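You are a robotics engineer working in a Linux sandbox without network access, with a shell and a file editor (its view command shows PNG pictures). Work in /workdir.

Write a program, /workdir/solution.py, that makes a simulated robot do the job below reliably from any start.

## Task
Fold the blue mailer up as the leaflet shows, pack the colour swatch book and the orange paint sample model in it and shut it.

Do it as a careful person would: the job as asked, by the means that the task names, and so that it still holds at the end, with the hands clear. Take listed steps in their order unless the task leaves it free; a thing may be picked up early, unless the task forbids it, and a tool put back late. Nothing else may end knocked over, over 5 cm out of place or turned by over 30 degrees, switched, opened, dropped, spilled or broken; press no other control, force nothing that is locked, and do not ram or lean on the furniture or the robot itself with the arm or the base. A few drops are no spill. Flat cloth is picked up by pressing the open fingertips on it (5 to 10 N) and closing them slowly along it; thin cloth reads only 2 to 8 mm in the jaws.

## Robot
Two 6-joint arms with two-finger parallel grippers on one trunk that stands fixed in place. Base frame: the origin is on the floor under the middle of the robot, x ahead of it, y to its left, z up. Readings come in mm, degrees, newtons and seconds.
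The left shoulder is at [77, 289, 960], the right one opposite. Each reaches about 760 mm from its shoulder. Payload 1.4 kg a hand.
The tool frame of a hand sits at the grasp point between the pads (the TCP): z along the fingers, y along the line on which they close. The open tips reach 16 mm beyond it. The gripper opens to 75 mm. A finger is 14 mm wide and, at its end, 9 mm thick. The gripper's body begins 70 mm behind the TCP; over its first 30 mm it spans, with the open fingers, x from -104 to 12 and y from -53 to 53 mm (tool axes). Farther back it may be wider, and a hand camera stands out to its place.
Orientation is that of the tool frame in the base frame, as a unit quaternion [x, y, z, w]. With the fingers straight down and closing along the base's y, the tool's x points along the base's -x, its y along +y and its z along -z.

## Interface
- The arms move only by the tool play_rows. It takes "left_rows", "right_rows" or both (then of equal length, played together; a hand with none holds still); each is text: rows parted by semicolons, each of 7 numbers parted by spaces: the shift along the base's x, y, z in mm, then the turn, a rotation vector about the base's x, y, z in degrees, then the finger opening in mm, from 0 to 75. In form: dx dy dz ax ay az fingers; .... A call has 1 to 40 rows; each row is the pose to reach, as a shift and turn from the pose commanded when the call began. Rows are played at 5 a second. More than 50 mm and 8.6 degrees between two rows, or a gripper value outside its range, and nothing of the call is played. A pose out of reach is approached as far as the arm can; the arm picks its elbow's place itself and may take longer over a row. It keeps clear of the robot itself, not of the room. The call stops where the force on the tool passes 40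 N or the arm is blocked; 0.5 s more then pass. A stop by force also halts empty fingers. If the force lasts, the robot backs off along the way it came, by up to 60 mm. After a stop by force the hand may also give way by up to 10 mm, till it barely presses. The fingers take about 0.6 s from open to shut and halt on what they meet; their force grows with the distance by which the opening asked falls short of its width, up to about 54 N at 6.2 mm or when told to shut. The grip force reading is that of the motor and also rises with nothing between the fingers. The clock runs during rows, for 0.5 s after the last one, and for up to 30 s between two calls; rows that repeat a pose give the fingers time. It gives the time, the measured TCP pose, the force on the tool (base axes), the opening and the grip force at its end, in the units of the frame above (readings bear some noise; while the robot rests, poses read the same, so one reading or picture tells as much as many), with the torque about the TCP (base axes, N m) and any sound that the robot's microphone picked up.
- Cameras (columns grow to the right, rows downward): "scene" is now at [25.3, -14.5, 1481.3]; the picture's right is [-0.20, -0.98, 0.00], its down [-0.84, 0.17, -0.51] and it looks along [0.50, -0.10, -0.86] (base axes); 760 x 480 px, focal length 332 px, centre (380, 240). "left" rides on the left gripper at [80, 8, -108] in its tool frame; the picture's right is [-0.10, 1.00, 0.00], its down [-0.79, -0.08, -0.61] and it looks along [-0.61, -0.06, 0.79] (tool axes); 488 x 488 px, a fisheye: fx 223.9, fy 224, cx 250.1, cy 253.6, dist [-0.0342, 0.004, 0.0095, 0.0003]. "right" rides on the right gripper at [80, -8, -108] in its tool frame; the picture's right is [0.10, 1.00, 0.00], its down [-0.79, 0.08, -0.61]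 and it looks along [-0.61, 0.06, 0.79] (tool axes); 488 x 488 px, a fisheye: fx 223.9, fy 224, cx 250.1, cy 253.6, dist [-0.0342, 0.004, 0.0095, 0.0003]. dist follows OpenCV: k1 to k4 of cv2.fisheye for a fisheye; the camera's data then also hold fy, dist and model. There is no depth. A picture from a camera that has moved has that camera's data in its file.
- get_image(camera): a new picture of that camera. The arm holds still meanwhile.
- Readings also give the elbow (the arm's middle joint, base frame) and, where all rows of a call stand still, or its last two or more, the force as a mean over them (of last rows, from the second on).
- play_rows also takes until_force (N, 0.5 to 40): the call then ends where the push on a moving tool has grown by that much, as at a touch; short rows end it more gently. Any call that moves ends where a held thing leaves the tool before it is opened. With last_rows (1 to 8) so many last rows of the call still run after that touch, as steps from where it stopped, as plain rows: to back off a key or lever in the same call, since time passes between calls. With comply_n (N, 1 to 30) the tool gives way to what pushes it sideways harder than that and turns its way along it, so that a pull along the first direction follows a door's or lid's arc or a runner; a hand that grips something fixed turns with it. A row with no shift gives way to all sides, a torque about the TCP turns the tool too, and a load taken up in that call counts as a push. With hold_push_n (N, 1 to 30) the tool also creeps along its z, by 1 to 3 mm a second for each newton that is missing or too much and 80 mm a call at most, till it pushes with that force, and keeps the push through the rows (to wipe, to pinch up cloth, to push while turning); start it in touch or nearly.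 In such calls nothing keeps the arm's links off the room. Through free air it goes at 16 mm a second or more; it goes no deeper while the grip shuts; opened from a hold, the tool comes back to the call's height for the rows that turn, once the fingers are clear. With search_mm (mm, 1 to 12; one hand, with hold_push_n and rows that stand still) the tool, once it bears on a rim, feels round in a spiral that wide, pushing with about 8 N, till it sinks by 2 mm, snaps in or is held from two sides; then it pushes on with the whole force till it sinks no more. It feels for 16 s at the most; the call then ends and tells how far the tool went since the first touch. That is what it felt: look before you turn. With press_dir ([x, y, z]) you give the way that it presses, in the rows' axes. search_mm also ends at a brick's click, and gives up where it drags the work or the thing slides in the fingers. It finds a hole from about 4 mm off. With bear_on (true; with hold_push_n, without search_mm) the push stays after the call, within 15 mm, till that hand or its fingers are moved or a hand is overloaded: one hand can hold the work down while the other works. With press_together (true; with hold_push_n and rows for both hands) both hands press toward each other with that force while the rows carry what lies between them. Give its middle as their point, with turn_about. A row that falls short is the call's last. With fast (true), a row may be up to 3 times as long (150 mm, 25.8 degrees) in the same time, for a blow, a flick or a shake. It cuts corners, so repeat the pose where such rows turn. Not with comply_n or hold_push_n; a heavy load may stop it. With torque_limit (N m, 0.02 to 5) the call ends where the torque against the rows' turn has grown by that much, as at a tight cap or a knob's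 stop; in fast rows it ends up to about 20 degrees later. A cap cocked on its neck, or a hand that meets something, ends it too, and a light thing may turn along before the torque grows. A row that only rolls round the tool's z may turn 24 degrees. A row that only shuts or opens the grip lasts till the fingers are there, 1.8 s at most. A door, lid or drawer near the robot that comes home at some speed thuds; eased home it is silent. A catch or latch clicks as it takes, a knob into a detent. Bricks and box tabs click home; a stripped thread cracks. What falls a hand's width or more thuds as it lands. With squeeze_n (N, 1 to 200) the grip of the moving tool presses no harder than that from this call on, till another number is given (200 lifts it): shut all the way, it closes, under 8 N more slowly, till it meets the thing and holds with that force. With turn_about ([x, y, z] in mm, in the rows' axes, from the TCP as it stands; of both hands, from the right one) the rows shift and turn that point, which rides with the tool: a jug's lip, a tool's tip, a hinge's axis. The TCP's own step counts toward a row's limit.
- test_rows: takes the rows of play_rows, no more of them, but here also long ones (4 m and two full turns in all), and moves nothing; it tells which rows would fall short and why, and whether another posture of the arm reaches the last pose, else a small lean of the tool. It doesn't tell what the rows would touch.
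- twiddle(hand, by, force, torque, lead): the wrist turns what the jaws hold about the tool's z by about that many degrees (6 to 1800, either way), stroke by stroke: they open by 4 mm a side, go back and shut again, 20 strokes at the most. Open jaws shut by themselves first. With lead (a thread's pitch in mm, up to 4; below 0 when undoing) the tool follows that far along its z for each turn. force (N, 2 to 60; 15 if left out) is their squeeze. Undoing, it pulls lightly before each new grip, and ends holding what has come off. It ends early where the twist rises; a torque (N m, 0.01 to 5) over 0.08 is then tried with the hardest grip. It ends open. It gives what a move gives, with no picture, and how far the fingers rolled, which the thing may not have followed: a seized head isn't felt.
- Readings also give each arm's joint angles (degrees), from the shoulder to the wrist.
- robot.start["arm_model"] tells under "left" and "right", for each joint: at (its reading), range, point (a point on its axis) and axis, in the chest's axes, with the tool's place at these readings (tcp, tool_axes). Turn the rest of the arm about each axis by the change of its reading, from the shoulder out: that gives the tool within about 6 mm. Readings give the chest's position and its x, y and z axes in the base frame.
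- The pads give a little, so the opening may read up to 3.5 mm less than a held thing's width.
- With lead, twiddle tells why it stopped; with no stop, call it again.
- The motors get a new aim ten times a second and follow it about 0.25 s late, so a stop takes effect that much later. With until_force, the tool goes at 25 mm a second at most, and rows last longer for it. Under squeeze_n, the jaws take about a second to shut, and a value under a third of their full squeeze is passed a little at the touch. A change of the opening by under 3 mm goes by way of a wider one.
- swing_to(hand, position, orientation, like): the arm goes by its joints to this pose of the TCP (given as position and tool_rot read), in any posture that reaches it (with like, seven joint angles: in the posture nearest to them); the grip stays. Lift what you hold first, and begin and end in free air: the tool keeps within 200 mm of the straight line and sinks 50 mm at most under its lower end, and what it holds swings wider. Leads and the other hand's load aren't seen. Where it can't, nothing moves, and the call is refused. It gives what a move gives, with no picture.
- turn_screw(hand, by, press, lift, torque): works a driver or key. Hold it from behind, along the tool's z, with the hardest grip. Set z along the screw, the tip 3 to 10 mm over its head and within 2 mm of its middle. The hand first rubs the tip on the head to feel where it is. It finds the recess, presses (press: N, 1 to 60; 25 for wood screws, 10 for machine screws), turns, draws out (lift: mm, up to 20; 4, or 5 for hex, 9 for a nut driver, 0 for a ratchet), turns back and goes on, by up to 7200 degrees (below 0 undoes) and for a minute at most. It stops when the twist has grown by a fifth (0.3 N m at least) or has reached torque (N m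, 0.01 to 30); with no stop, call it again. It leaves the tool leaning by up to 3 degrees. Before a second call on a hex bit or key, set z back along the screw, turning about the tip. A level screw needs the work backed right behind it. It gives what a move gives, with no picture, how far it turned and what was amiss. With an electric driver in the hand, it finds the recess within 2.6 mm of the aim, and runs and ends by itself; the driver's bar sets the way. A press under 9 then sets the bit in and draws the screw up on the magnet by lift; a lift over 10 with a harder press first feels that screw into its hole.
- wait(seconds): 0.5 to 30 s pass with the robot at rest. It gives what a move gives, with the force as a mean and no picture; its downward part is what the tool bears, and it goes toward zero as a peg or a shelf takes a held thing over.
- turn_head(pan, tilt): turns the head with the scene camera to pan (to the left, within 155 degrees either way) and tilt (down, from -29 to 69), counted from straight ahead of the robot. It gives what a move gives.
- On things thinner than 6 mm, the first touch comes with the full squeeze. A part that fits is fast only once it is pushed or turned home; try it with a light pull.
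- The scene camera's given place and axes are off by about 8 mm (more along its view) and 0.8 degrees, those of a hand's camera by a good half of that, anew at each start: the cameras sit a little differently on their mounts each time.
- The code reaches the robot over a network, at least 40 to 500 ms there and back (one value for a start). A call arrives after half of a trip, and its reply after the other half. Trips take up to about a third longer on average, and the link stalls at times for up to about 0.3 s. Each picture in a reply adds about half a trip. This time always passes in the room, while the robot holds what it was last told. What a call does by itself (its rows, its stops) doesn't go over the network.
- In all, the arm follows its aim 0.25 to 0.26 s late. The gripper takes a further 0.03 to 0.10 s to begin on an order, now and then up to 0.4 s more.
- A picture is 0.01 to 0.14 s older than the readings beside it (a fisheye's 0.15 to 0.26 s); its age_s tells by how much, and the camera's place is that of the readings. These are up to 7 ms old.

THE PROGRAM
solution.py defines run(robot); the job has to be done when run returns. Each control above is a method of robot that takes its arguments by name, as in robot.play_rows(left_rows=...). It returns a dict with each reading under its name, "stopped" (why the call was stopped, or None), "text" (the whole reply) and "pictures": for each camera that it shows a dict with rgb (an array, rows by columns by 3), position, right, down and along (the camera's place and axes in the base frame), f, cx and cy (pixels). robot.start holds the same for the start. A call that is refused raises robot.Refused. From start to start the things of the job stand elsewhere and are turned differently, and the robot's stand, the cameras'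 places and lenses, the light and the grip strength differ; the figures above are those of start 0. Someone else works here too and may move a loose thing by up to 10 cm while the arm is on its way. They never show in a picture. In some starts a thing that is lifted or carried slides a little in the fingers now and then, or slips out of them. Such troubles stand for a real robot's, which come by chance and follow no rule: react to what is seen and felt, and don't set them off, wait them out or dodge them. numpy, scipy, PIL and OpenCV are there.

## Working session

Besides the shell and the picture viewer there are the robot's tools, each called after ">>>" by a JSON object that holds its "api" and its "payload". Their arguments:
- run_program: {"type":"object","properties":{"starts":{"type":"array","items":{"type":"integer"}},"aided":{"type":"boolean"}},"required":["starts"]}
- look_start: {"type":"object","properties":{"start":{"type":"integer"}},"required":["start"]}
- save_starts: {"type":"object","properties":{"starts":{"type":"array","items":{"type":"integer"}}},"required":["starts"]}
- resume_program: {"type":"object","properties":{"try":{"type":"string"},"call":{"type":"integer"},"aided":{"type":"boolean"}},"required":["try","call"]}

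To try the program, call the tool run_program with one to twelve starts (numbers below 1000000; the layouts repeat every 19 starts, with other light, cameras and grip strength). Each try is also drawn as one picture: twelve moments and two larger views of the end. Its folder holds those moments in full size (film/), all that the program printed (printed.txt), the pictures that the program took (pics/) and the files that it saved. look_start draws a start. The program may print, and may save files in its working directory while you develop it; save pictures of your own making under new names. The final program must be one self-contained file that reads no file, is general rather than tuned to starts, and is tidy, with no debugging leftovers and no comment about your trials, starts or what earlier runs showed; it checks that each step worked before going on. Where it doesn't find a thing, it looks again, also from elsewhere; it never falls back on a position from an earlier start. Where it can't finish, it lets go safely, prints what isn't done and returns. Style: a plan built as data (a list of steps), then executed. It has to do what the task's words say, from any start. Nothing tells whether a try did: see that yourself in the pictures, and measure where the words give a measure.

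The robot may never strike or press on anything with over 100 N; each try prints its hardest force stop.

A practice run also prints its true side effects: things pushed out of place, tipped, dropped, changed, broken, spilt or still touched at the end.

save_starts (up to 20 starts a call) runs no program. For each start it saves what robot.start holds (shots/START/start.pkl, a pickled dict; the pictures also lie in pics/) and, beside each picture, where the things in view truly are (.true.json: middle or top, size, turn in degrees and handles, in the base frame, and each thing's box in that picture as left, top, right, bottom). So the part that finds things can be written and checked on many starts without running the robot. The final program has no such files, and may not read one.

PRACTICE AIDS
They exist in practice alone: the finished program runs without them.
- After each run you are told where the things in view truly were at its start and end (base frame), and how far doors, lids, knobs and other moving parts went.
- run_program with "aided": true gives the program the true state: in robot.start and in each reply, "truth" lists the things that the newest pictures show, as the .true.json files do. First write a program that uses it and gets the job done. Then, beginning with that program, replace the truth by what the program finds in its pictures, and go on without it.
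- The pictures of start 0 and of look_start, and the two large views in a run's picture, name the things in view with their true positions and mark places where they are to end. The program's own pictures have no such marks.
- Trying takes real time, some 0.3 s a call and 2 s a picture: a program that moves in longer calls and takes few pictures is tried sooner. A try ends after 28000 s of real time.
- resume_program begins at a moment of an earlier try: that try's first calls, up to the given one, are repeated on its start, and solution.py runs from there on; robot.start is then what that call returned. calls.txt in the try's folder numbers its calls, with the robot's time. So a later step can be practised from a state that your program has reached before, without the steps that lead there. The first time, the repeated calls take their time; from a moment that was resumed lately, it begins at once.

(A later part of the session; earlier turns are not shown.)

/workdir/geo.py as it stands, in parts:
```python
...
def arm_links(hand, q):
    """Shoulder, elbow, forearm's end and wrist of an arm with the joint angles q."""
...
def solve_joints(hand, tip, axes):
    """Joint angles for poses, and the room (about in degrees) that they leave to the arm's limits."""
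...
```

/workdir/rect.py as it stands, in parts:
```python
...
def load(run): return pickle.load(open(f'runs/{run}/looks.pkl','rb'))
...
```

```bash
cd /workdir; set -f; ./lg 038 31,24,25 'flap held'
```

```text
# 038_start31
429 flap held l[-24 33 166] F[0 -1 5] op2 err[0 0 y-2] z2 t2 | lid=2 fl=83
430 lid held l[-25 -15 160] F[-3 -1 6] op2 err[-1 -1 y-2] | B=91 lid=20 fl=60
436 look scene 0.44 
436 == flap | lid=5 fl=47
441 fold 45 l[1 35 179] F[1 1 1] op40 | fl=55
442 fold 56 l[1 33 177] F[1 1 2] op44 | lid=8 fl=59
443 fold 67 l[1 31 170] F[1 0 2] op46 | fl=69
444 fold 77 l[1 30 168] F[0 0 4] op46 | 
445 fold 88 l[1 29 163] F[-3 -1 4] op41 | fl=82
446 fold 99 l[2 28 161] F[-2 -1 5] op36 err[1 3 y0] | fl=85
447 fold 109 l[2 24 154] F[-1 -1 6] op30 err[1 3 y0] | lid=12 fl=99
448 fold 120 l[2 25 153] F[-2 -2 6] op27 err[1 3 y0] | fl=104
449 looked l[2 19 151] F[-2 -2 6] op27 | 
450 arc 20 l[6 17 131] F[-4 -2 6] op31 | fl=133
451 arc 29 l[5 12 123] F[2 2 3] op30 | lid=17 fl=140
452 arc 37 l[3 -1 119] F[2 2 4] op30 err[-3 -7 y1] | lid=24
453 arc 46 l[3 -11 113] F[2 2 3] op30 err[-3 -8 y1] | lid=32
454 looked l[4 3 113] F[2 2 3] op30 | 
455 arc 41 l[1 -10 115] F[3 1 3] op31 err[-3 -13 y0] | 
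456 arc 49 l[1 -17 108] F[2 2 4] op30 err[-3 -13 y0] | lid=40
457 arc 58 l[2 -23 101] F[2 0 2] op30 err[-3 -13 y0] | lid=47
458 arc 66 l[2 -29 87] F[-4 -1 6] op35 err[-3 -13 y0] | lid=60 fl=132
459 looked l[4 -17 86] F[-4 -1 6] op35 | 
460 opened l[-1 -53 86] F[-1 1 3] op75 err[-3 -18 y2] | lid=69 fl=102
461 down 78 l[-1 -53 86] F[-2 1 4] op75 err[-3 -18 y2] | 
462 down 84 l[-1 -56 78] F[-1 1 4] op75 err[-3 -18 y2] | lid=80 fl=98
463 down 90 l[0 -57 68] F[1 2 2] op75 err[-3 -18 y2] | lid=91 fl=88
465 shut l[-2 -57 67] F[0 0 8] op75 err[-3 -18 y2] | 
467 OFF l[-1 -51 95] F[0 0 -1] op75 err[-3 -18 y2] | F=87 B=91 lid=81 fl=97 lfe=89 lbe=89 lo=90 lt=82 li=97 lw=89 rfe=89 rbe=89 ro=90 rt=81 ri=98 rw=90
470 shut l[-5 -58 67] F[0 0 8] op75 err[-7 -20 y3] | lid=91 fl=88
472 OFF l[-2 -52 94] F[0 0 -1] op75 err[-7 -20 y3] | F=86 B=91 lid=87 fl=92 lfe=89 lbe=89 lo=90 lt=82 li=97 lw=89 rfe=89 rbe=89 ro=90 rt=81 ri=98 rw=90
477 TUCK | F=86 B=91 lid=87 fl=92 lfe=89 lbe=89 lo=90 lt=82 li=97 lw=89 rfe=89 rbe=89 ro=90 rt=81 ri=98 rw=90
480 END | F=86 B=91 lid=87 fl=92 lfe=89 lbe=89 lo=90 lt=82 li=97 lw=89 rfe=89 rbe=89 ro=90 rt=81 ri=98 rw=90 col[5 13 10 y-2 t0] ora[0 -4 27 y0 t0]
t 986.4 {}
marks front:6 back:47 set back:80 lback ear:91 lfront ear:114 lraise:144 lside:163 rback ear:200 rfront ear:233 rraise:254 rside:273 book:308 model:329 rwing:353 lwing:38
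# 038_start24
405 flap held l[-22 36 168] F[0 -1 5] op2 err[6 5 y0] z1 t1 | lid=2 fl=80
410 look scene 0.35 
410 == flap | fl=45
415 fold 44 l[1 59 188] F[2 1 2] op44 | fl=52
416 fold 55 l[1 56 182] F[1 0 3] op46 | fl=60
417 fold 66 l[0 54 177] F[-3 -1 2] op50 | fl=67
418 fold 77 l[0 51 174] F[0 -1 4] op50 | fl=71
419 fold 87 l[1 47 163] F[1 0 5] op45 | fl=89
420 fold 98 l[1 44 160] F[0 0 4] op40 | fl=96
421 fold 109 l[0 44 154] F[0 -1 5] op33 | fl=109
422 fold 120 l[0 44 151] F[0 0 5] op30 | fl=115
423 looked l[1 42 148] F[0 0 5] op30 | 
424 arc 12 l[2 35 137] F[-1 -1 3] op30 | lid=6 fl=130
425 arc 20 l[3 27 129] F[1 1 4] op32 | lid=9 fl=134
426 arc 29 l[3 17 123] F[1 1 4] op35 | B=91
427 arc 37 l[3 6 118] F[2 1 5] op34 err[1 -7 y0] | lid=14 fl=140
428 look left 0.40 [-1.1 3.7 3.3]
428 looked l[1 17 121] F[2 1 5] op34 | 
429 arc 22 l[-3 14 124] F[-1 0 1] op33 err[-4 -13 y0] | lid=7
430 arc 31 l[-2 11 123] F[1 1 2] op36 err[-4 -13 y0] | 
431 arc 39 l[-1 5 117] F[1 2 3] op36 err[-4 -13 y0] | lid=14
432 arc 48 l[3 -2 111] F[2 1 3] op36 err[-2 -23 y-1] | lid=10 fl=142
433 look left 0.51 [0.9 3.1 0.3]
433 looked l[3 24 111] F[1 1 3] op36 | 
434 arc 18 l[-6 15 118] F[0 0 -1] op31 err[-11 -26 y1] | lid=0 fl=149
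435 arc 27 l[-1 13 123] F[3 1 1] op35 err[-6 -22 y-1] | fl=142
436 arc 35 l[1 7 121] F[-1 -1 1] op34 err[-6 -24 y-1] | lid=5
437 arc 44 l[3 1 112] F[3 0 0] op34 err[-5 -32 y0] | fl=146
438 look left 0.47 [ 0.9 1.9 -2.9]
438 looked l[8 36 110] F[3 0 0] op34 | fl=143
439 arc 13 l[-6 27 125] F[-1 0 -2] op31 err[-13 -13 y0] z12 t2 | lid=-2 fl=150
440 arc 21 l[1 24 131] F[-3 0 -1] op32 err[-7 -5 y0] z3 t3 | lid=3 fl=139
441 arc 30 l[3 13 126] F[2 1 1] op35 err[-6 -12 y0] | lid=9 fl=133
442 arc 38 l[3 5 121] F[1 2 3] op35 err[-6 -13 y0] | lid=16
443 opened l[4 -53 93] F[3 0 2] op75 err[-6 -65 y-3] | lid=5 fl=87
444 down 78 l[1 -54 84] F[1 2 3] op75 err[-7 -66 y-3] | 
445 down 84 l[1 -54 83] F[-6 2 6] op75 err[-7 -66 y-3] | 
446 down 90 l[2 -55 82] F[-5 2 15] op75 err[-7 -66 y-3] | 
448 shut l[1 -54 81] F[-2 0 16] op75 err[-7 -66 y-3] | 
450 OFF l[-3 -50 90] F[0 0 -1] op75 err[-7 -67 y-3] | F=84 B=91 lid=4 fl=87 lfe=89 lbe=90 lo=90 lt=84 li=95 lw=86 rfe=89 rbe=90 ro=90 rt=82 ri=97 rw=85
453 shut l[3 -55 82] F[-1 0 16] op75 err[-6 -67 y-3] | 
455 OFF l[-1 -50 93] F[0 0 -1] op75 err[-7 -67 y-3] | F=84 B=91 lid=4 fl=87 lfe=89 lbe=90 lo=90 lt=84 li=95 lw=86 rfe=89 rbe=90 ro=90 rt=83 ri=97 rw=85
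460 TUCK | F=84 B=91 lid=4 fl=80 lfe=89 lbe=90 lo=90 lt=84 li=95 lw=86 rfe=89 rbe=90 ro=90 rt=83 ri=97 rw=85
464 fold 79 l[0 31 162] F[1 0 2] op50 | fl=84
465 fold 89 l[0 27 157] F[0 0 2] op45 | fl=92
466 fold 99 l[0 26 151] F[0 0 1] op40 | fl=103
467 fold 110 l[0 25 146] F[-1 0 2] op34 | fl=112
468 fold 120 l[0 26 143] F[0 -1 2] op31 | fl=119
469 looked l[0 25 142] F[0 -1 2] op31 | 
470 arc 16 l[2 19 127] F[3 0 2] op36 | lid=10 fl=131
471 arc 24 l[2 11 123] F[-2 3 4] op35 err[1 -5 y1] | lid=13
472 arc 33 l[2 2 117] F[-3 2 3] op35 err[1 -5 y1] | lid=22
473 arc 41 l[1 -7 110] F[-3 3 4] op35 err[1 -5 y1] | lid=31
474 looked l[2 2 110] F[-3 3 4] op35 | 
475 arc 40 l[1 -5 108] F[3 0 4] op35 err[-1 -4 y0] | lid=35
476 arc 48 l[0 -14 100] F[-1 2 3] op35 err[-2 -4 y0] | lid=45 rw=88
477 arc 57 l[-1 -18 91] F[-1 2 3] op35 err[-2 -4 y0] | lid=54 lw=88
478 arc 65 l[0 -23 84] F[0 1 4] op40 err[-2 -4 y0] | lid=60 fl=124
479 looked l[2 -17 83] F[0 1 4] op40 | 
480 arc 64 l[3 -19 81] F[-1 1 3] op40 | 
481 arc 69 l[2 -21 73] F[-2 1 4] op41 | lid=70 fl=121
482 looked l[2 -21 73] F[-2 1 4] op41 | 
483 opened l[-5 -54 81] F[2 0 2] op75 err[-7 -17 y2] | fl=99
484 down 78 l[-5 -54 81] F[2 1 3] op75 err[-7 -17 y2] | 
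485 down 84 l[-4 -55 78] F[-1 1 3] op75 err[-5 -17 y2] | lid=76
486 down 90 l[-2 -57 67] F[-4 3 3] op75 err[-4 -18 y2] | lid=89 fl=90
488 shut l[-3 -56 64] F[0 0 8] op74 err[-4 -18 y2] | 
490 OFF l[-1 -51 93] F[0 0 -1] op74 err[-4 -18 y2] | F=84 B=91 lid=66 fl=100 lfe=89 lbe=90 lo=90 lt=84 li=95 lw=88 rfe=89 rbe=90 ro=90 rt=83 ri=97 rw=88
493 shut l[2 -59 65] F[0 0 7] op74 err[-4 -18 y2] | lid=91 fl=90
495 OFF l[-1 -52 92] F[0 0 -1] op75 err[-4 -18 y2] | F=84 B=91 lid=72 fl=99 lfe=89 lbe=90 lo=90 lt=84 li=95 lw=89 rfe=89 rbe=90 ro=90 rt=83 ri=97 rw=89
500 TUCK | F=84 B=91 lid=79 fl=97 lfe=89 lbe=90 lo=90 lt=84 li=95 lw=89 rfe=89 rbe=90 ro=90 rt=83 ri=97 rw=89
503 END | F=84 B=91 lid=79 fl=97 lfe=89 lbe=90 lo=90 lt=84 li=95 lw=89 rfe=89 rbe=90 ro=90 rt=83 ri=97 rw=89 col[-7 -4 10 y-2 t0] ora[4 32 19 y-3 t25]
t 915.8 {}
marks front:6 back:47 set back:79 lback ear:90 lfront ear:113 lraise:143 lside:162 rback ear:199 rfront ear:230 rraise:251 rside:270 book:299 model:322 rwing:339 lwing:36
# 038_start25
404 flap held l[-24 30 165] F[-1 -1 6] op2 z1 t1 | fl=85
405 lid held l[-23 -13 162] F[0 0 7] op2 | B=91 lid=15 fl=65
411 look scene 0.42 
411 == flap | lid=0 fl=48
416 fold 46 l[2 46 184] F[1 1 2] op41 | fl=53
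417 fold 57 l[1 43 179] F[1 0 2] op44 | fl=60
418 fold 67 l[1 42 176] F[1 1 3] op46 | fl=65
419 fold 78 l[1 38 170] F[0 2 4] op44 | lid=3 fl=75
420 fold 88 l[1 36 164] F[0 0 4] op40 | fl=86
421 fold 99 l[1 32 160] F[0 -1 5] op35 | fl=95
422 fold 109 l[2 32 156] F[0 -1 5] op29 | fl=104
423 fold 120 l[1 33 154] F[-1 -2 5] op25 | fl=111
424 looked l[2 30 153] F[-1 -2 5] op25 | 
425 arc 12 l[5 25 137] F[-3 1 3] op27 | lid=7 fl=135
426 arc 21 l[5 18 131] F[2 1 4] op32 | 
427 arc 29 l[5 8 126] F[0 0 2] op34 err[-1 -6 y0] | lid=12
428 arc 38 l[4 -5 120] F[0 2 3] op29 err[-1 -18 y1] | lid=15 fl=145
429 looked l[3 18 118] F[0 2 3] op29 | 
430 arc 22 l[-9 1 122] F[-2 -1 0] op30 err[-12 -29 y1] | lid=6
431 arc 31 l[-6 -3 117] F[2 1 5] op30 err[-11 -33 y1] | fl=148
432 arc 39 l[-1 -9 113] F[2 0 2] op33 err[-9 -36 y0] | 
433 arc 48 l[0 -15 107] F[0 2 3] op31 err[-9 -37 y0] | lid=14
434 look left 0.56 [0.6 0.7 -1.3]
434 looked l[8 23 106] F[0 2 3] op31 | 
435 arc 22 l[-6 5 117] F[0 0 -2] op30 err[-14 -30 y-1] z2 t2 | lid=-1
436 arc 31 l[1 0 123] F[3 0 -2] op29 err[-9 -30 y-1] z2 t1 | lid=3
437 arc 39 l[4 -9 120] F[1 1 1] op30 err[-7 -32 y-2] | lid=9
438 arc 48 l[4 -16 116] F[0 1 4] op30 err[-7 -32 y-2] | lid=15
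439 looked l[9 19 116] F[0 1 4] op30 | 
440 arc 23 l[2 6 123] F[3 1 1] op30 err[-8 -26 y-1] z1 t1 | lid=5 fl=144
441 arc 32 l[2 -2 122] F[5 1 1] op30 err[-8 -26 y-1] z1 t1 | lid=10
442 arc 40 l[2 -7 119] F[1 2 1] op30 err[-7 -27 y-1] z1 t1 | lid=13
443 arc 49 l[3 -13 114] F[-1 1 5] op30 err[-7 -27 y-1] | lid=18 fl=147
444 opened l[-2 -54 91] F[1 0 2] op74 err[-11 -57 y-3] z0 t9 | lid=4 fl=90
445 down 78 l[1 -52 88] F[-3 0 5] op74 err[-11 -57 y-3] z0 t7 | 
446 down 84 l[5 -54 88] F[-3 1 8] op75 err[-11 -57 y-3] z0 t6 | 
447 down 90 l[17 -52 86] F[-2 2 12] op75 err[-11 -57 y-3] z0 t1 | lid=11 fl=83
449 shut l[17 -53 86] F[0 1 14] op75 err[-11 -57 y-3] | 
451 OFF l[-1 -51 92] F[0 0 -1] op75 err[-12 -57 y-3] z0 t7 | F=82 B=91 lid=4 fl=83 lfe=90 lbe=89 lo=90 lt=81 li=98 lw=86 rfe=89 rbe=90 ro=90 rt=81 ri=98 rw=92
454 shut l[14 -54 85] F[0 0 15] op75 err[-13 -59 y-3] z0 t1 | lid=10
456 OFF l[-2 -51 93] F[0 0 -1] op75 err[-13 -59 y-3] z0 t6 | F=82 B=91 lid=3 fl=82 lfe=90 lbe=89 lo=90 lt=81 li=98 lw=86 rfe=89 rbe=90 ro=90 rt=81 ri=98 rw=92
461 TUCK | F=82 B=91 lid=3 fl=78 lfe=89 lbe=89 lo=90 lt=81 li=98 lw=86 rfe=89 rbe=90 ro=90 rt=81 ri=98 rw=92
465 fold 77 l[1 37 164] F[1 0 2] op45 | fl=87
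466 fold 88 l[0 34 159] F[0 1 1] op41 | fl=96
467 fold 98 l[1 32 157] F[1 1 2] op36 | fl=101
468 fold 109 l[0 29 151] F[1 1 2] op30 | lid=6 fl=114
469 fold 120 l[0 31 148] F[1 -1 3] op26 | fl=121
470 looked l[2 29 146] F[1 -1 3] op26 | 
471 arc 14 l[3 21 136] F[1 1 4] op27 | lid=12 fl=132
472 arc 23 l[3 15 129] F[-2 0 3] op29 err[0 -4 y0] | fl=136
473 arc 31 l[4 4 123] F[1 3 4] op30 err[-1 -6 y1] | lid=19
474 arc 40 l[5 -6 117] F[1 1 7] op31 err[-1 -6 y1] | lid=28
475 looked l[3 5 117] F[1 1 7] op31 | 
476 arc 37 l[2 -3 116] F[0 1 3] op31 err[-1 -6 y0] | 
477 arc 46 l[3 -12 109] F[2 2 4] op31 err[-1 -6 y0] | lid=39
478 arc 54 l[2 -21 100] F[1 1 4] op31 err[-1 -6 y0] | lid=49
479 arc 63 l[1 -27 89] F[0 0 4] op36 err[-1 -6 y0] | lid=58 fl=129 lw=88
480 looked l[3 -19 87] F[0 0 4] op36 | fl=134
481 arc 64 l[2 -21 86] F[1 1 3] op33 | 
482 arc 69 l[2 -23 81] F[0 0 4] op36 | lid=64 fl=128
483 looked l[2 -20 82] F[0 0 4] op36 | 
484 opened l[-6 -54 87] F[-3 0 3] op75 err[-5 -23 y1] | lid=66 fl=99
485 down 78 l[-5 -57 82] F[-2 1 4] op75 err[-5 -23 y1] | lid=72
486 down 84 l[-5 -59 74] F[-1 1 5] op75 err[-4 -22 y1] | lid=83 fl=94
487 down 90 l[-1 -58 67] F[-3 0 4] op74 err[-1 -21 y1] | lid=91 fl=89
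489 shut l[-3 -59 65] F[-1 0 9] op74 err[-1 -21 y1] | 
491 OFF l[-1 -50 94] F[0 0 -1] op74 err[-1 -21 y1] | F=82 B=91 lid=60 fl=98 lfe=89 lbe=89 lo=90 lt=81 li=98 lw=88 rfe=89 rbe=90 ro=90 rt=81 ri=98 rw=92
494 shut l[0 -57 65] F[0 0 8] op74 err[-1 -21 y1] | lid=91 fl=90
496 OFF l[-1 -50 93] F[0 -1 -1] op74 err[-1 -21 y1] | F=82 B=91 lid=68 fl=99 lfe=89 lbe=89 lo=90 lt=81 li=98 lw=88 rfe=89 rbe=90 ro=90 rt=81 ri=98 rw=92
501 TUCK | F=82 B=91 lid=68 fl=99 lfe=89 lbe=89 lo=90 lt=81 li=98 lw=88 rfe=89 rbe=90 ro=90 rt=81 ri=98 rw=92
504 END | F=82 B=91 lid=68 fl=99 lfe=89 lbe=89 lo=90 lt=81 li=98 lw=88 rfe=89 rbe=90 ro=90 rt=81 ri=98 rw=92 col[-1 -4 10 y0 t0] ora[-2 3 27 y0 t0]
t 1015.3 {}
marks front:6 back:47 set back:79 lback ear:90 lfront ear:113 lraise:142 lside:161 rback ear:198 rfront ear:229 rraise:250 rside:269 book:299 model:320 rwing:337 lwing:36
19:55
```

```bash
cd /workdir; set -f; ./lg 038 26,28,61,19,36,37 'flap held' | grep -v -E '^[0-9]+ (down|marks|look |fold [4-9])' | cut -c1-130 | sed 's/ lfe=.*rw=[0-9]*//' | awk '/^#/{c=0} {c++; if (c<34 || /TUCK|END|TROUB|STOP/) print}'
```

```text
# 038_start26
418 flap held l[-25 34 167] F[0 -1 6] op2 err[1 -4 y-1] z3 t3 | fl=83
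419 lid held l[-24 -35 150] F[-1 -1 7] op2 err[1 -4 y-1] | B=91 lid=32 fl=47
425 == flap | lid=9
436 fold 109 l[5 17 146] F[0 0 4] op35 err[5 17 y0] | lid=27
437 fold 120 l[5 17 144] F[0 -1 4] op32 err[6 20 y0] | 
438 looked l[2 -6 144] F[0 -1 4] op32 | 
439 arc 37 l[-3 0 105] F[3 1 2] op36 err[-4 38 y-2] | lid=60 fl=64
440 arc 46 l[-2 -9 102] F[3 2 2] op36 err[-3 38 y-2] | fl=58
441 arc 54 l[-1 -17 96] F[4 3 2] op36 err[-3 38 y-2] | lid=67 fl=55
442 arc 63 l[0 -20 90] F[0 0 3] op39 err[-3 38 y-2] | lid=70
443 looked l[2 -56 90] F[0 0 3] op39 | 
444 opened l[3 -56 96] F[-2 -2 2] op75 | fl=48
449 shut l[2 -58 73] F[0 0 9] op75 | fl=30
451 OFF l[2 -51 98] F[0 0 0] op74 | F=85 B=91 lid=66 fl=37 lfe=89 lbe=90 lo=90 lt=82 li=97 lw=91 rfe=89 rbe=89 ro=90 rt=82 ri=98 r
454 shut l[0 -57 72] F[0 0 9] op74 err[-2 0 y0] | lid=86 fl=28
456 OFF l[1 -49 98] F[0 0 0] op75 err[-2 0 y0] | F=86 B=91 lid=66 fl=37 lfe=89 lbe=90 lo=90 lt=82 li=97 lw=91 rfe=89 rbe=89 ro=90 
461 TUCK | F=86 B=91 lid=53 fl=38
465 fold 37 l[2 -36 140] F[0 -1 0] op44 | 
471 fold 108 l[-1 -21 102] F[-1 -1 0] op41 err[1 20 y-3] | lid=66
472 fold 120 l[-1 -18 101] F[-1 -1 1] op36 err[2 25 y-3] | fl=49
473 looked l[0 -45 100] F[-1 -1 1] op36 | 
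474 opened l[1 -48 94] F[-3 -2 1] op75 | 
479 shut l[1 -55 72] F[-1 -1 8] op75 | fl=34
481 OFF l[2 -48 97] F[0 0 0] op75 | F=86 B=91 lid=66 fl=37 lfe=89 lbe=90 lo=90 lt=82 li=97 lw=91 rfe=89 rbe=89 ro=90 rt=82 ri=98 r
484 shut l[-1 -56 72] F[0 0 9] op75 err[-2 -1 y0] | lid=86 fl=30
486 OFF l[0 -49 96] F[0 0 0] op75 err[-2 -1 y0] | F=86 B=91 lid=66 fl=37 lfe=89 lbe=90 lo=90 lt=83 li=97 lw=91 rfe=89 rbe=89 ro=90
491 TUCK | F=86 B=91 lid=53 fl=39
FAILED Trouble('gave up tuck') ['whole:30']
491 END | F=86 B=91 lid=53 fl=39 col[3 -8 10 y3 t0] or
t 985.5 {'settle:98 pinch:170': 7}
marks front:6 back:54 set back:87 lback ear:98 lfront ear:121 lraise:150 lside:169 rback ear:203 rfront ear:234 rraise:257 rside:2
# 038_start28
427 flap held l[-24 30 165] F[0 -1 6] op2 z1 t1 | fl=82
428 lid held l[-23 -16 157] F[1 -1 5] op2 err[2 -1 y0] | B=91 lid=21 fl=59
434 == flap | lid=6 fl=46
445 fold 109 l[1 21 149] F[-1 -1 5] op35 err[0 3 y0] | lid=12 fl=104
446 fold 120 l[1 23 144] F[-2 -2 5] op31 err[0 3 y0] | fl=113
447 looked l[3 16 142] F[-2 -2 5] op31 | 
448 arc 22 l[5 15 124] F[0 1 4] op35 | fl=134
449 arc 31 l[6 8 119] F[2 3 3] op36 | lid=19
450 arc 39 l[4 -2 113] F[2 2 4] op36 err[-1 -4 y0] | lid=26
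451 arc 48 l[4 -11 107] F[1 1 2] op36 err[-2 -6 y0] | lid=34
452 looked l[4 -2 105] F[1 1 2] op36 | 
453 arc 42 l[0 -12 107] F[0 0 2] op36 err[-4 -11 y1] | 
454 arc 51 l[0 -18 102] F[1 1 5] op36 err[-4 -11 y1] | lid=40
455 arc 59 l[1 -22 93] F[-1 0 4] op40 err[-4 -11 y1] | lid=46 fl=130
456 arc 68 l[3 -21 81] F[-2 -1 7] op41 err[-2 -11 y1] | lid=56 fl=133
457 looked l[5 -9 82] F[-2 -1 7] op41 | 
458 arc 62 l[4 -16 82] F[3 1 2] op38 err[-2 -7 y2] | fl=137
459 arc 69 l[3 -19 81] F[1 0 4] op43 err[-3 -7 y2] | fl=131
460 looked l[5 -10 81] F[1 0 4] op43 | 
462 arc 63 l[3 -20 83] F[1 1 3] op38 err[-2 -13 y0] | fl=138
463 arc 69 l[2 -20 80] F[0 0 5] op43 err[-3 -12 y0] | fl=133
464 opened l[-3 -55 89] F[-2 0 4] op75 err[-6 -33 y1] | lid=59 fl=81
469 shut l[3 -57 73] F[-1 -1 11] op75 err[0 -32 y1] | fl=53
471 OFF l[0 -51 94] F[0 -1 0] op75 err[0 -31 y1] | F=83 B=91 lid=57 fl=73 lfe=89 lbe=89 lo=90 lt=86 li=93 lw=88 rfe=89 rbe=89 ro=9
474 shut l[3 -57 72] F[-2 0 11] op75 err[1 -32 y1] | lid=82 fl=48
476 OFF l[-1 -52 93] F[0 -1 -1] op75 err[1 -32 y1] | F=83 B=91 lid=58 fl=72 lfe=89 lbe=89 lo=90 lt=86 li=93 lw=88 rfe=89 rbe=89 ro
482 TUCK | F=83 B=91 lid=51 fl=73
490 fold 108 l[1 -23 104] F[1 -1 2] op40 err[2 10 y0] | lid=55 fl=86
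491 fold 120 l[2 -15 100] F[-2 0 2] op39 err[1 18 y1] | lid=58
492 looked l[-1 -35 100] F[-2 0 2] op39 | 
493 arc 64 l[3 -18 87] F[-3 -1 2] op38 err[2 22 y1] | lid=67
494 arc 69 l[2 -19 78] F[-3 -2 5] op43 err[2 22 y1] | lid=73 fl=79
513 TUCK | F=88 B=91 lid=53 fl=64
513 END | F=88 B=91 lid=53 fl=64 col[-1 -10 10 y2 t0] 
# 038_start61
411 flap held l[-23 34 168] F[0 -1 6] op2 z2 t2 | lid=2 fl=82
412 lid held l[-22 -14 161] F[0 1 6] op2 err[2 -1 y-1] | B=91 lid=19 fl=60
418 == flap | lid=4 fl=46
429 fold 109 l[1 26 154] F[0 -1 6] op29 | fl=103
430 fold 120 l[3 30 153] F[-1 -1 6] op26 err[1 2 y0] | fl=108
431 looked l[5 23 151] F[-1 -1 6] op26 | 
432 arc 18 l[7 20 131] F[-1 0 4] op28 | fl=137
433 arc 26 l[6 14 127] F[2 1 4] op31 err[-1 -2 y0] | lid=14
434 arc 35 l[4 4 122] F[1 2 3] op31 err[-2 -3 y1] | lid=21
435 arc 43 l[3 -7 116] F[3 2 5] op31 err[-3 -6 y1] | lid=29
436 looked l[6 2 116] F[3 2 5] op31 | 
437 arc 38 l[0 -9 118] F[-1 0 2] op31 err[-6 -14 y1] | 
438 arc 46 l[0 -16 112] F[0 1 5] op31 err[-6 -14 y1] | lid=34
439 arc 55 l[-1 -23 100] F[1 0 5] op31 err[-6 -14 y1] | lid=46
440 arc 63 l[1 -24 92] F[-1 -1 5] op32 err[-5 -14 y1] | lid=52
441 looked l[6 -9 91] F[-1 -1 5] op32 | 
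442 arc 61 l[4 -17 89] F[0 2 3] op33 err[-2 -5 y0] | 
443 arc 69 l[4 -21 86] F[-1 2 4] op37 err[-2 -6 y0] | lid=57 fl=132
444 looked l[6 -13 86] F[-1 2 4] op37 | 
446 arc 63 l[3 -26 87] F[2 1 3] op33 err[-3 -13 y0] | fl=136
447 arc 69 l[2 -27 84] F[0 -1 4] op37 err[-3 -13 y0] | lid=60 fl=131
448 opened l[-4 -55 89] F[-1 0 3] op75 err[-4 -27 y2] | lid=63 fl=82
453 shut l[3 -56 73] F[0 0 10] op75 err[5 -23 y2] | fl=49
455 OFF l[1 -49 95] F[0 0 0] op75 err[4 -24 y2] | F=83 B=91 lid=57 fl=68 lfe=89 lbe=89 lo=90 lt=88 li=92 lw=90 rfe=89 rbe=89 ro=90
458 shut l[2 -54 72] F[0 0 10] op74 err[4 -24 y2] | lid=83 fl=46
460 OFF l[0 -49 94] F[0 0 0] op75 err[4 -24 y2] | F=84 B=91 lid=57 fl=67 lfe=89 lbe=89 lo=90 lt=88 li=92 lw=90 rfe=89 rbe=89 ro=90
466 TUCK | F=84 B=91 lid=51 fl=68
475 fold 109 l[2 -22 108] F[0 0 2] op34 err[-1 10 y-1] | lid=56 fl=87
476 fold 120 l[1 -17 107] F[0 -1 1] op31 err[0 16 y-3] | 
477 looked l[3 -35 106] F[0 -1 1] op31 | 
478 arc 63 l[3 -23 91] F[0 -1 1] op33 err[-1 20 y0] | lid=67
479 arc 69 l[3 -24 85] F[-1 0 2] op36 err[-1 20 y0] | lid=71 fl=80
498 TUCK | F=85 B=91 lid=52 fl=59
498 END | F=85 B=91 lid=52 fl=59 col[3 -5 10 y2 t0] or
# 038_start19
404 flap held l[-23 32 163] F[0 -1 5] op2 err[0 -3 y-2] z6 t6 | lid=2 fl=86
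405 lid held l[-22 -15 160] F[-1 0 7] op2 err[0 -5 y-1] | lid=12 fl=70
411 == flap | lid=0 fl=49
421 fold 108 l[2 35 158] F[-1 0 5] op30 | fl=102
422 fold 120 l[2 36 153] F[-1 -1 5] op26 | fl=114
423 looked l[2 32 149] F[-1 -1 5] op26 | 
424 arc 12 l[5 28 140] F[-1 0 5] op27 | lid=6 fl=129
425 arc 21 l[5 19 132] F[-2 1 3] op29 | B=91 lid=9 fl=134
426 arc 29 l[5 9 129] F[0 2 4] op31 err[-1 -6 y0] | 
427 arc 38 l[6 -2 122] F[-1 0 4] op29 err[0 -12 y0] | lid=18 fl=141
428 looked l[3 17 122] F[-1 0 4] op29 | fl=137
429 arc 24 l[-5 4 123] F[2 1 3] op29 err[-6 -24 y1] | lid=9 fl=143
430 arc 33 l[-4 -2 120] F[0 1 3] op30 err[-5 -28 y2] | 
431 arc 41 l[-1 -7 116] F[2 2 3] op30 err[-5 -28 y1] | lid=14 fl=148
432 arc 50 l[1 -11 110] F[2 2 3] op31 err[-5 -28 y1] | lid=16
433 looked l[4 19 108] F[2 2 3] op31 | 
434 arc 25 l[-5 -3 116] F[-1 -1 -1] op30 err[-8 -41 y-1] | lid=2
435 arc 34 l[-3 -5 118] F[2 1 1] op30 err[-7 -40 y-1] | 
436 arc 42 l[1 -10 117] F[2 1 2] op30 err[-5 -39 y-2] | lid=8
437 arc 51 l[2 -17 110] F[-1 1 3] op30 err[-5 -39 y-2] | lid=15
438 looked l[6 22 109] F[-1 1 3] op30 | 
439 arc 23 l[-3 9 118] F[-1 -1 -2] op30 err[-9 -27 y-1] z1 t1 | lid=2
440 arc 31 l[0 1 121] F[2 2 0] op30 err[-7 -27 y-2] z2 t1 | lid=5
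441 arc 40 l[2 -7 119] F[-3 1 1] op30 err[-6 -30 y-2] | lid=10
442 arc 48 l[4 -14 115] F[0 0 3] op31 err[-5 -32 y-2] | lid=15
443 opened l[4 -52 96] F[1 0 2] op74 err[-3 -61 y-1] | lid=6 fl=90
448 shut l[5 -56 85] F[-2 -1 18] op74 err[-3 -62 y-1] | 
450 OFF l[-2 -51 93] F[0 0 -1] op74 err[-3 -63 y0] | F=83 B=91 lid=6 fl=90 lfe=89 lbe=90 lo=90 lt=82 li=98 lw=82 rfe=89 rbe=89 ro=
453 shut l[9 -55 86] F[-2 -1 17] op75 err[1 -63 y-1] | 
455 OFF l[-2 -51 93] F[0 0 -1] op74 err[1 -63 y-1] | F=83 B=91 lid=6 fl=90 lfe=89 lbe=90 lo=90 lt=82 li=98 lw=82 rfe=89 rbe=89 ro=
460 TUCK | F=83 B=91 lid=6 fl=90
466 fold 110 l[0 25 150] F[0 0 2] op29 | fl=109
507 TUCK z52 t90 | F=83 B=91 lid=9 fl=88
507 END z52 t90 | F=83 B=91 lid=9 fl=88 col[-1 15 34 y
# 038_start36
428 flap held l[-24 30 168] F[0 -1 6] op2 err[2 -3 y-1] z2 t2 | lid=2 fl=83
433 == flap | fl=47
444 fold 109 l[1 39 156] F[0 0 5] op33 | fl=107
445 fold 120 l[2 41 150] F[-3 -2 4] op29 | fl=121
446 looked l[2 39 149] F[-3 -2 4] op29 | 
447 arc 11 l[4 34 137] F[0 1 2] op31 err[-1 -2 y0] | fl=134
448 arc 20 l[3 23 129] F[3 3 4] op36 err[-1 -3 y1] | lid=6
449 arc 28 l[3 15 125] F[1 2 4] op36 err[-1 -10 y1] | fl=138
450 arc 37 l[3 5 119] F[-2 0 3] op36 err[-1 -10 y1] | B=91 lid=16
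451 looked l[3 16 119] F[-2 0 3] op36 | 
452 arc 25 l[-2 6 122] F[0 -1 2] op32 err[-5 -25 y0] | lid=5 fl=144
453 arc 33 l[-2 1 119] F[1 0 2] op35 err[-5 -25 y0] | lid=9
454 arc 42 l[0 1 112] F[1 1 2] op36 err[-5 -25 y0] | 
455 arc 50 l[2 -7 108] F[1 1 2] op35 err[-3 -29 y0] | lid=14
456 looked l[5 21 107] F[1 1 2] op35 | 
458 arc 22 l[-8 4 115] F[-1 -1 -2] op32 err[-11 -36 y0] | lid=-4 fl=148
459 arc 31 l[-2 7 119] F[3 3 -1] op34 err[-6 -37 y0] z2 t1 | fl=145
460 arc 39 l[3 -2 116] F[3 2 0] op34 err[-3 -36 y0] | lid=2
461 arc 48 l[2 -9 109] F[-1 -1 1] op34 err[-3 -37 y1] z2 t1 | lid=8
462 looked l[6 27 107] F[-1 -1 1] op34 z2 t1 | 
465 arc 16 l[-7 20 125] F[-1 -1 0] op32 err[-14 -15 y-1] z1 t1 | lid=0 fl=142
466 arc 24 l[3 15 128] F[-2 -2 0] op32 err[-9 -19 y-2] | fl=139
467 arc 33 l[4 7 125] F[2 2 3] op36 err[-9 -19 y-2] | lid=6
468 arc 41 l[5 1 118] F[2 2 4] op36 err[-8 -20 y-2] | lid=11
469 opened l[2 -50 92] F[1 2 0] op75 err[-8 -62 y0] | lid=2 fl=88
474 shut l[11 -51 87] F[-1 -1 16] op75 err[-2 -64 y-1] | 
476 OFF l[-2 -50 95] F[0 0 -1] op75 err[-4 -65 y0] | F=82 B=91 fl=88 lfe=90 lbe=90 lo=90 lt=82 li=98 lw=86 rfe=89 rbe=89 ro=90 rt=
479 shut l[10 -53 87] F[-1 0 16] op75 err[-1 -65 y-1] | fl=94
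481 OFF l[-2 -50 95] F[0 0 -1] op75 err[-2 -65 y-1] | F=82 B=91 fl=88 lfe=90 lbe=90 lo=90 lt=82 li=98 lw=86 rfe=89 rbe=89 ro=90 rt
487 TUCK | F=82 B=91 fl=83
494 fold 101 l[1 30 155] F[1 1 1] op39 | fl=102
495 fold 110 l[1 30 150] F[1 1 2] op33 | fl=111
TROUBLE tuck the left arm fell short in row 2 (row 2: the arm would meet the robot's body; short by 6.0 ['tuck:468', 'ease:167']
526 TUCK | F=89 B=91 lid=16 fl=90
526 END | F=89 B=91 lid=16 fl=90 col[-22 10 10 y0 t0] 
# 038_start37
415 flap held l[-24 32 162] F[0 -1 4] op2 err[1 3 y-2] z6 t6 | lid=2 fl=85
416 lid held l[-25 -18 157] F[-2 1 5] op2 err[2 3 y-2] | lid=14 fl=67
422 == flap | lid=1 fl=48
432 fold 108 l[1 29 157] F[2 1 5] op30 | fl=102
433 fold 120 l[1 30 153] F[-1 0 5] op26 | fl=109
434 looked l[3 27 152] F[-1 0 5] op26 | 
435 arc 13 l[6 24 136] F[1 -1 5] op25 | lid=8 fl=137
436 arc 22 l[4 17 129] F[-1 0 3] op28 err[-1 -4 y0] | fl=140
437 arc 30 l[4 5 125] F[1 2 2] op34 err[-1 -9 y0] | lid=11 fl=137
438 arc 39 l[3 -6 119] F[4 2 2] op28 err[-2 -23 y1] | fl=149
439 looked l[2 23 118] F[4 2 2] op28 | 
440 arc 19 l[-15 0 119] F[-2 0 0] op29 err[-14 -35 y2] | lid=2
441 arc 27 l[-4 0 120] F[-1 -1 0] op30 err[-8 -37 y0] | 
442 arc 36 l[0 -4 120] F[2 1 2] op31 err[-7 -36 y0] | 
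443 arc 44 l[3 -12 113] F[0 -1 1] op30 err[-7 -36 y0] | lid=10
444 looked l[8 25 111] F[0 -1 1] op30 | 
445 arc 19 l[-3 6 124] F[-1 -1 -2] op26 err[-11 -28 y-1] z3 t3 | lid=0
446 arc 27 l[-1 2 124] F[-4 0 1] op33 err[-10 -30 y-2] | fl=142
447 arc 36 l[3 -3 122] F[0 0 1] op28 err[-9 -35 y-2] | lid=3 fl=149
448 arc 44 l[4 -16 112] F[-1 0 0] op29 err[-8 -41 y0] z2 t1 | lid=8 fl=152
449 looked l[11 26 113] F[-1 0 0] op29 z2 t1 | 
450 arc 17 l[-10 11 119] F[1 0 -4] op28 err[-18 -24 y-1] z2 t4 | lid=-4
451 arc 26 l[1 7 127] F[3 0 -1] op31 err[-7 -28 y-1] z1 t1 | lid=0 fl=145
452 arc 34 l[4 -3 123] F[3 1 1] op31 err[-6 -29 y-1] | lid=7
453 arc 43 l[5 -8 120] F[2 1 2] op31 err[-6 -29 y-1] | lid=10
454 opened l[1 -55 95] F[-3 1 2] op75 err[-10 -64 y0] z1 t1 | lid=2 fl=89
459 shut l[12 -56 88] F[-2 0 15] op75 err[-3 -64 y-1] | 
461 OFF l[-1 -50 94] F[0 0 -1] op75 err[-3 -64 y-1] | F=83 B=91 fl=89 lfe=89 lbe=89 lo=90 lt=85 li=95 lw=83 rfe=89 rbe=89 ro=90 rt
464 shut l[9 -55 87] F[-2 0 16] op75 err[3 -63 y-1] | fl=92
466 OFF l[-3 -49 94] F[0 0 -1] op75 err[3 -63 y-1] | F=83 B=91 fl=89 lfe=89 lbe=89 lo=90 lt=85 li=95 lw=83 rfe=89 rbe=89 ro=90 rt=
471 TUCK | F=83 B=91 fl=89
477 fold 109 l[1 31 153] F[0 0 3] op29 | fl=108
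516 TUCK z-716 t28 | F=83 B=91 lid=-4 fl=122
516 END z-716 t28 | F=83 B=91 lid=-4 fl=122 col[-18 4 
```

```bash
cd /workdir; set -f; ./lg 038 20,27,29 '== right raise' | cut -c1-220 | sed 's/ lfe=.*rw=[0-9]*//' | grep -v marks
```

```text
# 038_start20
269 == right raise | rfe=85 ro=47 rt=1 ri=1
273 upright r[212 -7 40] F[0 3 -1] op0 | lid=5
TROUBLE right side the right arm fell short in row 1 (row 1: the arm would meet the other arm; short by 3.0 m ['roll_side:353', 'ease:167']
294 AFTER | F=86 B=87 lid=1 lfe=89 lbe=89 lo=90 lt=88 li=92 rfe=85 rbe=89 ro=50 rt=49
295 RIGHT SIDE | F=86 B=87 lfe=89 lbe=89 lo=90 lt=88 li=92 rfe=85 rbe=89 ro=50 rt=49
298 pinch l[-36 58 148] F[0 -1 1] op2 | 
301 upright r[210 -7 50] F[0 1 -1] op0 | lid=4
314 roll 90 r[73 -15 64] F[2 -2 1] op64 | rfe=88 ro=79 rt=93 ri=11
TROUBLE right side the right arm fell short in row 1 (row 1: the arm would meet the other arm; short by 8.0 m ['roll_side:358', 'ease:167']
324 AFTER | F=86 B=88 lid=1 lfe=89 lbe=89 lo=90 lt=88 li=92 rfe=85 rbe=89 ro=51 rt=53 ri=1
325 RIGHT SIDE | F=86 B=88 lfe=89 lbe=89 lo=90 lt=88 li=92 rfe=85 rbe=89 ro=51 rt=53
FAILED Trouble('gave up right side') ['whole:30']
325 END | F=86 B=88 lfe=89 lbe=89 lo=90 lt=88 li=92 rfe=85 rbe=89 ro=51 rt=53 col[288 -137 11 y122 t0] ora[352 -94 12 y127 t0]
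t 504.3 {'roll_side:366': 7, 'roll_side:368': 7}
# 038_start27
270 == right raise | rfe=84 ro=48 rt=1 ri=1
274 upright r[211 -9 41] F[0 1 0] op0 | lid=4
287 roll 90 r[71 -17 60] F[0 -1 1] op64 | rfe=89 ro=85 rt=94 ri=11
TROUBLE right side the right arm fell short in row 1 (row 1: the arm would meet the other arm; short by 8.0 m ['roll_side:358', 'ease:167']
297 AFTER | F=86 B=88 lid=1 lfe=89 lbe=89 lo=90 lt=82 li=97 rfe=84 rbe=89 ro=51 rt=53 ri=1
298 RIGHT SIDE | F=86 B=88 lfe=89 lbe=89 lo=90 lt=82 li=97 rfe=84 rbe=89 ro=51 rt=53
301 pinch l[-37 59 152] F[0 1 2] op2 z2 t1 | 
304 upright r[213 -1 52] F[0 -1 1] op0 | 
317 roll 90 r[73 -18 66] F[2 -2 3] op65 | rfe=88 ro=78 rt=91 ri=14
TROUBLE right side the right arm fell short in row 1 (row 1: the arm would meet the other arm; short by 4.0 m ['roll_side:358', 'ease:167']
327 AFTER | F=86 B=88 lfe=89 lbe=89 lo=90 lt=82 li=97 rfe=84 rbe=89 ro=51 rt=54 ri=8
328 RIGHT SIDE | F=86 B=88 lfe=89 lbe=89 lo=90 lt=82 li=97 rfe=84 rbe=89 ro=51 rt=54 ri=8
FAILED Trouble('gave up right side') ['whole:30']
328 END | F=86 B=88 lfe=89 lbe=89 lo=90 lt=82 li=97 rfe=84 rbe=89 ro=51 rt=54 ri=8 col[263 -135 11 y79 t0] ora[339 -147 12 y84 t0]
t 591.5 {'roll_side:361': 5, 'roll_side:366': 16, 'roll_side:368': 16}
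# 038_start29
270 == right raise z3 t3 | lid=5 rfe=87 ro=42 rt=1 ri=1
274 upright r[211 -10 37] F[-1 0 1] op0 | 
TROUBLE right side the right arm fell short in row 1 (row 1: the arm would meet the other arm; short by 3.0 m ['roll_side:353', 'ease:167']
295 AFTER | F=87 B=87 lid=1 lfe=89 lbe=89 lo=90 lt=82 li=98 rfe=87 rbe=90 ro=51 rt=49
296 RIGHT SIDE | F=87 B=87 lfe=89 lbe=89 lo=90 lt=82 li=98 rfe=87 rbe=90 ro=51 rt=49
299 pinch l[-37 57 150] F[-1 -1 0] op2 | 
302 upright r[209 -8 52] F[0 -1 0] op0 | lid=4
TROUBLE right side the right arm fell short in row 1 (row 1: the arm would meet the other arm; short by 5.0 m ['roll_side:353', 'ease:167']
323 AFTER | F=87 B=88 lid=1 lfe=89 lbe=89 lo=90 lt=82 li=97 rfe=87 rbe=90 ro=51 rt=53
324 RIGHT SIDE | F=87 B=88 lfe=89 lbe=89 lo=90 lt=82 li=97 rfe=87 rbe=90 ro=51 rt=53
FAILED Trouble('gave up right side') ['whole:30']
324 END | F=87 B=88 lfe=89 lbe=89 lo=90 lt=82 li=97 rfe=87 rbe=90 ro=51 rt=53 col[366 70 11 y-7 t0] ora[360 -6 12 y-2 t0]
t 525.1 {}
19:55
```

```bash
cd /workdir; cat near.py; cat > aa.py <<'E'
import glob,pickle,sys
from dev import *
def segs(h,r):
    ax=Rotation.from_quat(r[h+'_tool_rot']).as_matrix(); tip=vec(*r[h+'_position'])+16*ax[:,2]; q=solve_joints(h,tip,ax)[0]; L=arm_links(h,q); T=lambda *p: tip+ax@vec(*p)
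    return {'up':(L[0],L[1]),'fore':(L[1],L[2]),'link':(L[2],L[3]),'grip':(L[3],T(-44,0,-100)),'fing':(T(-30,0,-80),T(0,0,0)),'cam':(T(0,0,-125),T(80,0,-130))}
s=np.linspace(0,1,12)[:,None]
def dist(r):
    A,B=segs(LEFT,r),segs(RIGHT,r)
    return {(a,b):np.linalg.norm((p[0]+s*(p[1]-p[0]))[:,None]-(q[0]+s*(q[1]-q[0])),axis=2).min() for a,p in A.items() for b,q in B.items()}
best={}
for f in sorted(glob.glob('runs/03[5-8]_*/log.pkl')):
    for n,(c,k,r) in enumerate(pickle.load(open(f,'rb'))):
        if 'left_position' not in r or np.linalg.norm(vec(*r['left_position'])-r['right_position'])>260: continue
        d=dist(r); short=next((r[x] for x in r if 'out of reach' in x),'')
        if 'other arm' in short: print(f[5:-8],n+1,short[-22:],[(a+'-'+b,round(v)) for (a,b),v in sorted(d.items(),key=lambda x:x[1])[:4]])
        else:
            for x,v in d.items():
                x=tuple(sorted(x))
                if v<best.get(x,(999,))[0]: best[x]=(round(v),f[5:-8],n+1)
for x,v in sorted(best.items(),key=lambda x:x[1])[:12]: print(x,v)
E
python3 aa.py
```

```text
"""near.py RUN call... : what each hand is close to, with the true state"""
import pickle,sys
from rect import *
def state(run,n,_c={}):
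    if run not in _c: _c[run]=(pickle.load(open(f'runs/{run}/log.pkl','rb')),load(run))
    L,K=_c[run]; T={}
    for c,k,r in L[:n]:
        for t in r.get('truth') or []: T[t['name'].replace('blue mailer ','')]=t
        if 'left_position' in r: rd=r
    hands={}
    for h in HANDS:
        ks=[l for l in K if l['n']<=n and l['cam']==h]; off=np.zeros(6)
        if ks: b=belief(ks[-1]); b.fit(View(h,ks[-1]['pic'])); off=b.offsets(h)
        R=Rotation.from_quat(rd[h+'_tool_rot']).as_matrix(); q=solve_joints(h,rd[h+'_position']+16*R[:,2],R)[0]+off
        hands[h]=(q,rd[h+'_opening'])
    m=T['blue mailer']; return place_frame(vec(*m['centre'][:2],m['yaw']),m['centre'][2]),{k:T[v]['now'] for k,v in TRUE.items() if v in T},hands
def parts(h,q,gap):
    tip,ax=hand_pose(h,q); F=frame(ax,tip); f=finger_points(max(gap,0)); lk=arm_links(h,q)
    P={'tip':f[f[:,2]>-12],'finger':f[(f[:,2]<=-12)&(f[:,2]>-57)],'root':f[f[:,2]<=-57],'body':lattice([(-104,12),(-53,53),(-86,-116)],8),'motor':lattice([(-80,-8),(-36,36),(-140,-220)],10),'cam':lattice([(30,104),(-22,22),(-116,-150)],8)}
    out={k:(into(F,v),0) for k,v in P.items()}
    out['fore']=(np.linspace(lk[1],lk[2],20),40); out['wrist']=(np.linspace(lk[2],lk[3],6),40); return out
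if __name__=='__main__':
  for n in map(int,sys.argv[2:]):
    pose,ang,hands=state(sys.argv[1],n); fr={k:pose@v for k,v in panel_frames(ang).items()}
    print(n,' '.join(f'{SHORT[k]}={v:.0f}' for k,v in ang.items() if abs(v)>2))
    for h,(q,g) in hands.items():
        res=[]
        for p,(pts,r) in parts(h,q,g).items():
            for name,M in fr.items():
                d=polygon_distance(out_of(M,pts),PANELS[name].outline)-r
                if d.min()<float(os.environ.get('D',9)): res.append(f'{p}-{SHORT.get(name,name)} {d.min():.0f}')
        print('  ',h,out_of(pose,hand_pose(h,q)[0]),res)
037_start24 286 .0 mm and 0.0 degrees) [('fing-fing', 127), ('fing-grip', 128), ('fing-cam', 161), ('grip-grip', 162)]
037_start37 280 .0 mm and 2.0 degrees) [('fing-fing', 118), ('fing-grip', 124), ('grip-grip', 143), ('grip-link', 155)]
037_start37 311 .0 mm and 0.0 degrees) [('fing-grip', 126), ('fing-fing', 127), ('grip-grip', 154), ('grip-link', 158)]
038_start20 285 .0 mm and 1.0 degrees) [('fing-fing', 132), ('fing-grip', 133), ('grip-grip', 161), ('grip-link', 166)]
038_start20 315 .0 mm and 1.0 degrees) [('fing-fing', 128), ('fing-grip', 131), ('grip-grip', 156), ('grip-link', 165)]
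038_start27 288 .0 mm and 0.0 degrees) [('fing-fing', 123), ('fing-grip', 125), ('grip-grip', 157), ('fing-cam', 164)]
038_start27 318 .0 mm and 0.0 degrees) [('fing-fing', 125), ('fing-grip', 128), ('grip-grip', 159), ('fing-cam', 166)]
038_start29 286 .0 mm and 1.0 degrees) [('fing-fing', 132), ('fing-grip', 132), ('grip-grip', 159), ('grip-link', 163)]
038_start29 314 .0 mm and 2.0 degrees) [('fing-fing', 131), ('fing-grip', 133), ('grip-grip', 158), ('grip-link', 164)]
('fing', 'fing') (73, '038_start26', 362)
('cam', 'fing') (74, '037_start29', 72)
('fing', 'grip') (112, '035_start19', 72)
('cam', 'link') (117, '038_start19', 72)
('cam', 'grip') (119, '036_start61', 289)
('grip', 'grip') (123, '036_start61', 289)
('cam', 'fore') (124, '038_start19', 72)
('cam', 'cam') (128, '037_start37', 71)
('fing', 'link') (129, '035_start19', 72)
('grip', 'link') (145, '036_start61', 290)
('link', 'link') (151, '036_start61', 289)
('fing', 'fore') (153, '036_start26', 93)
```

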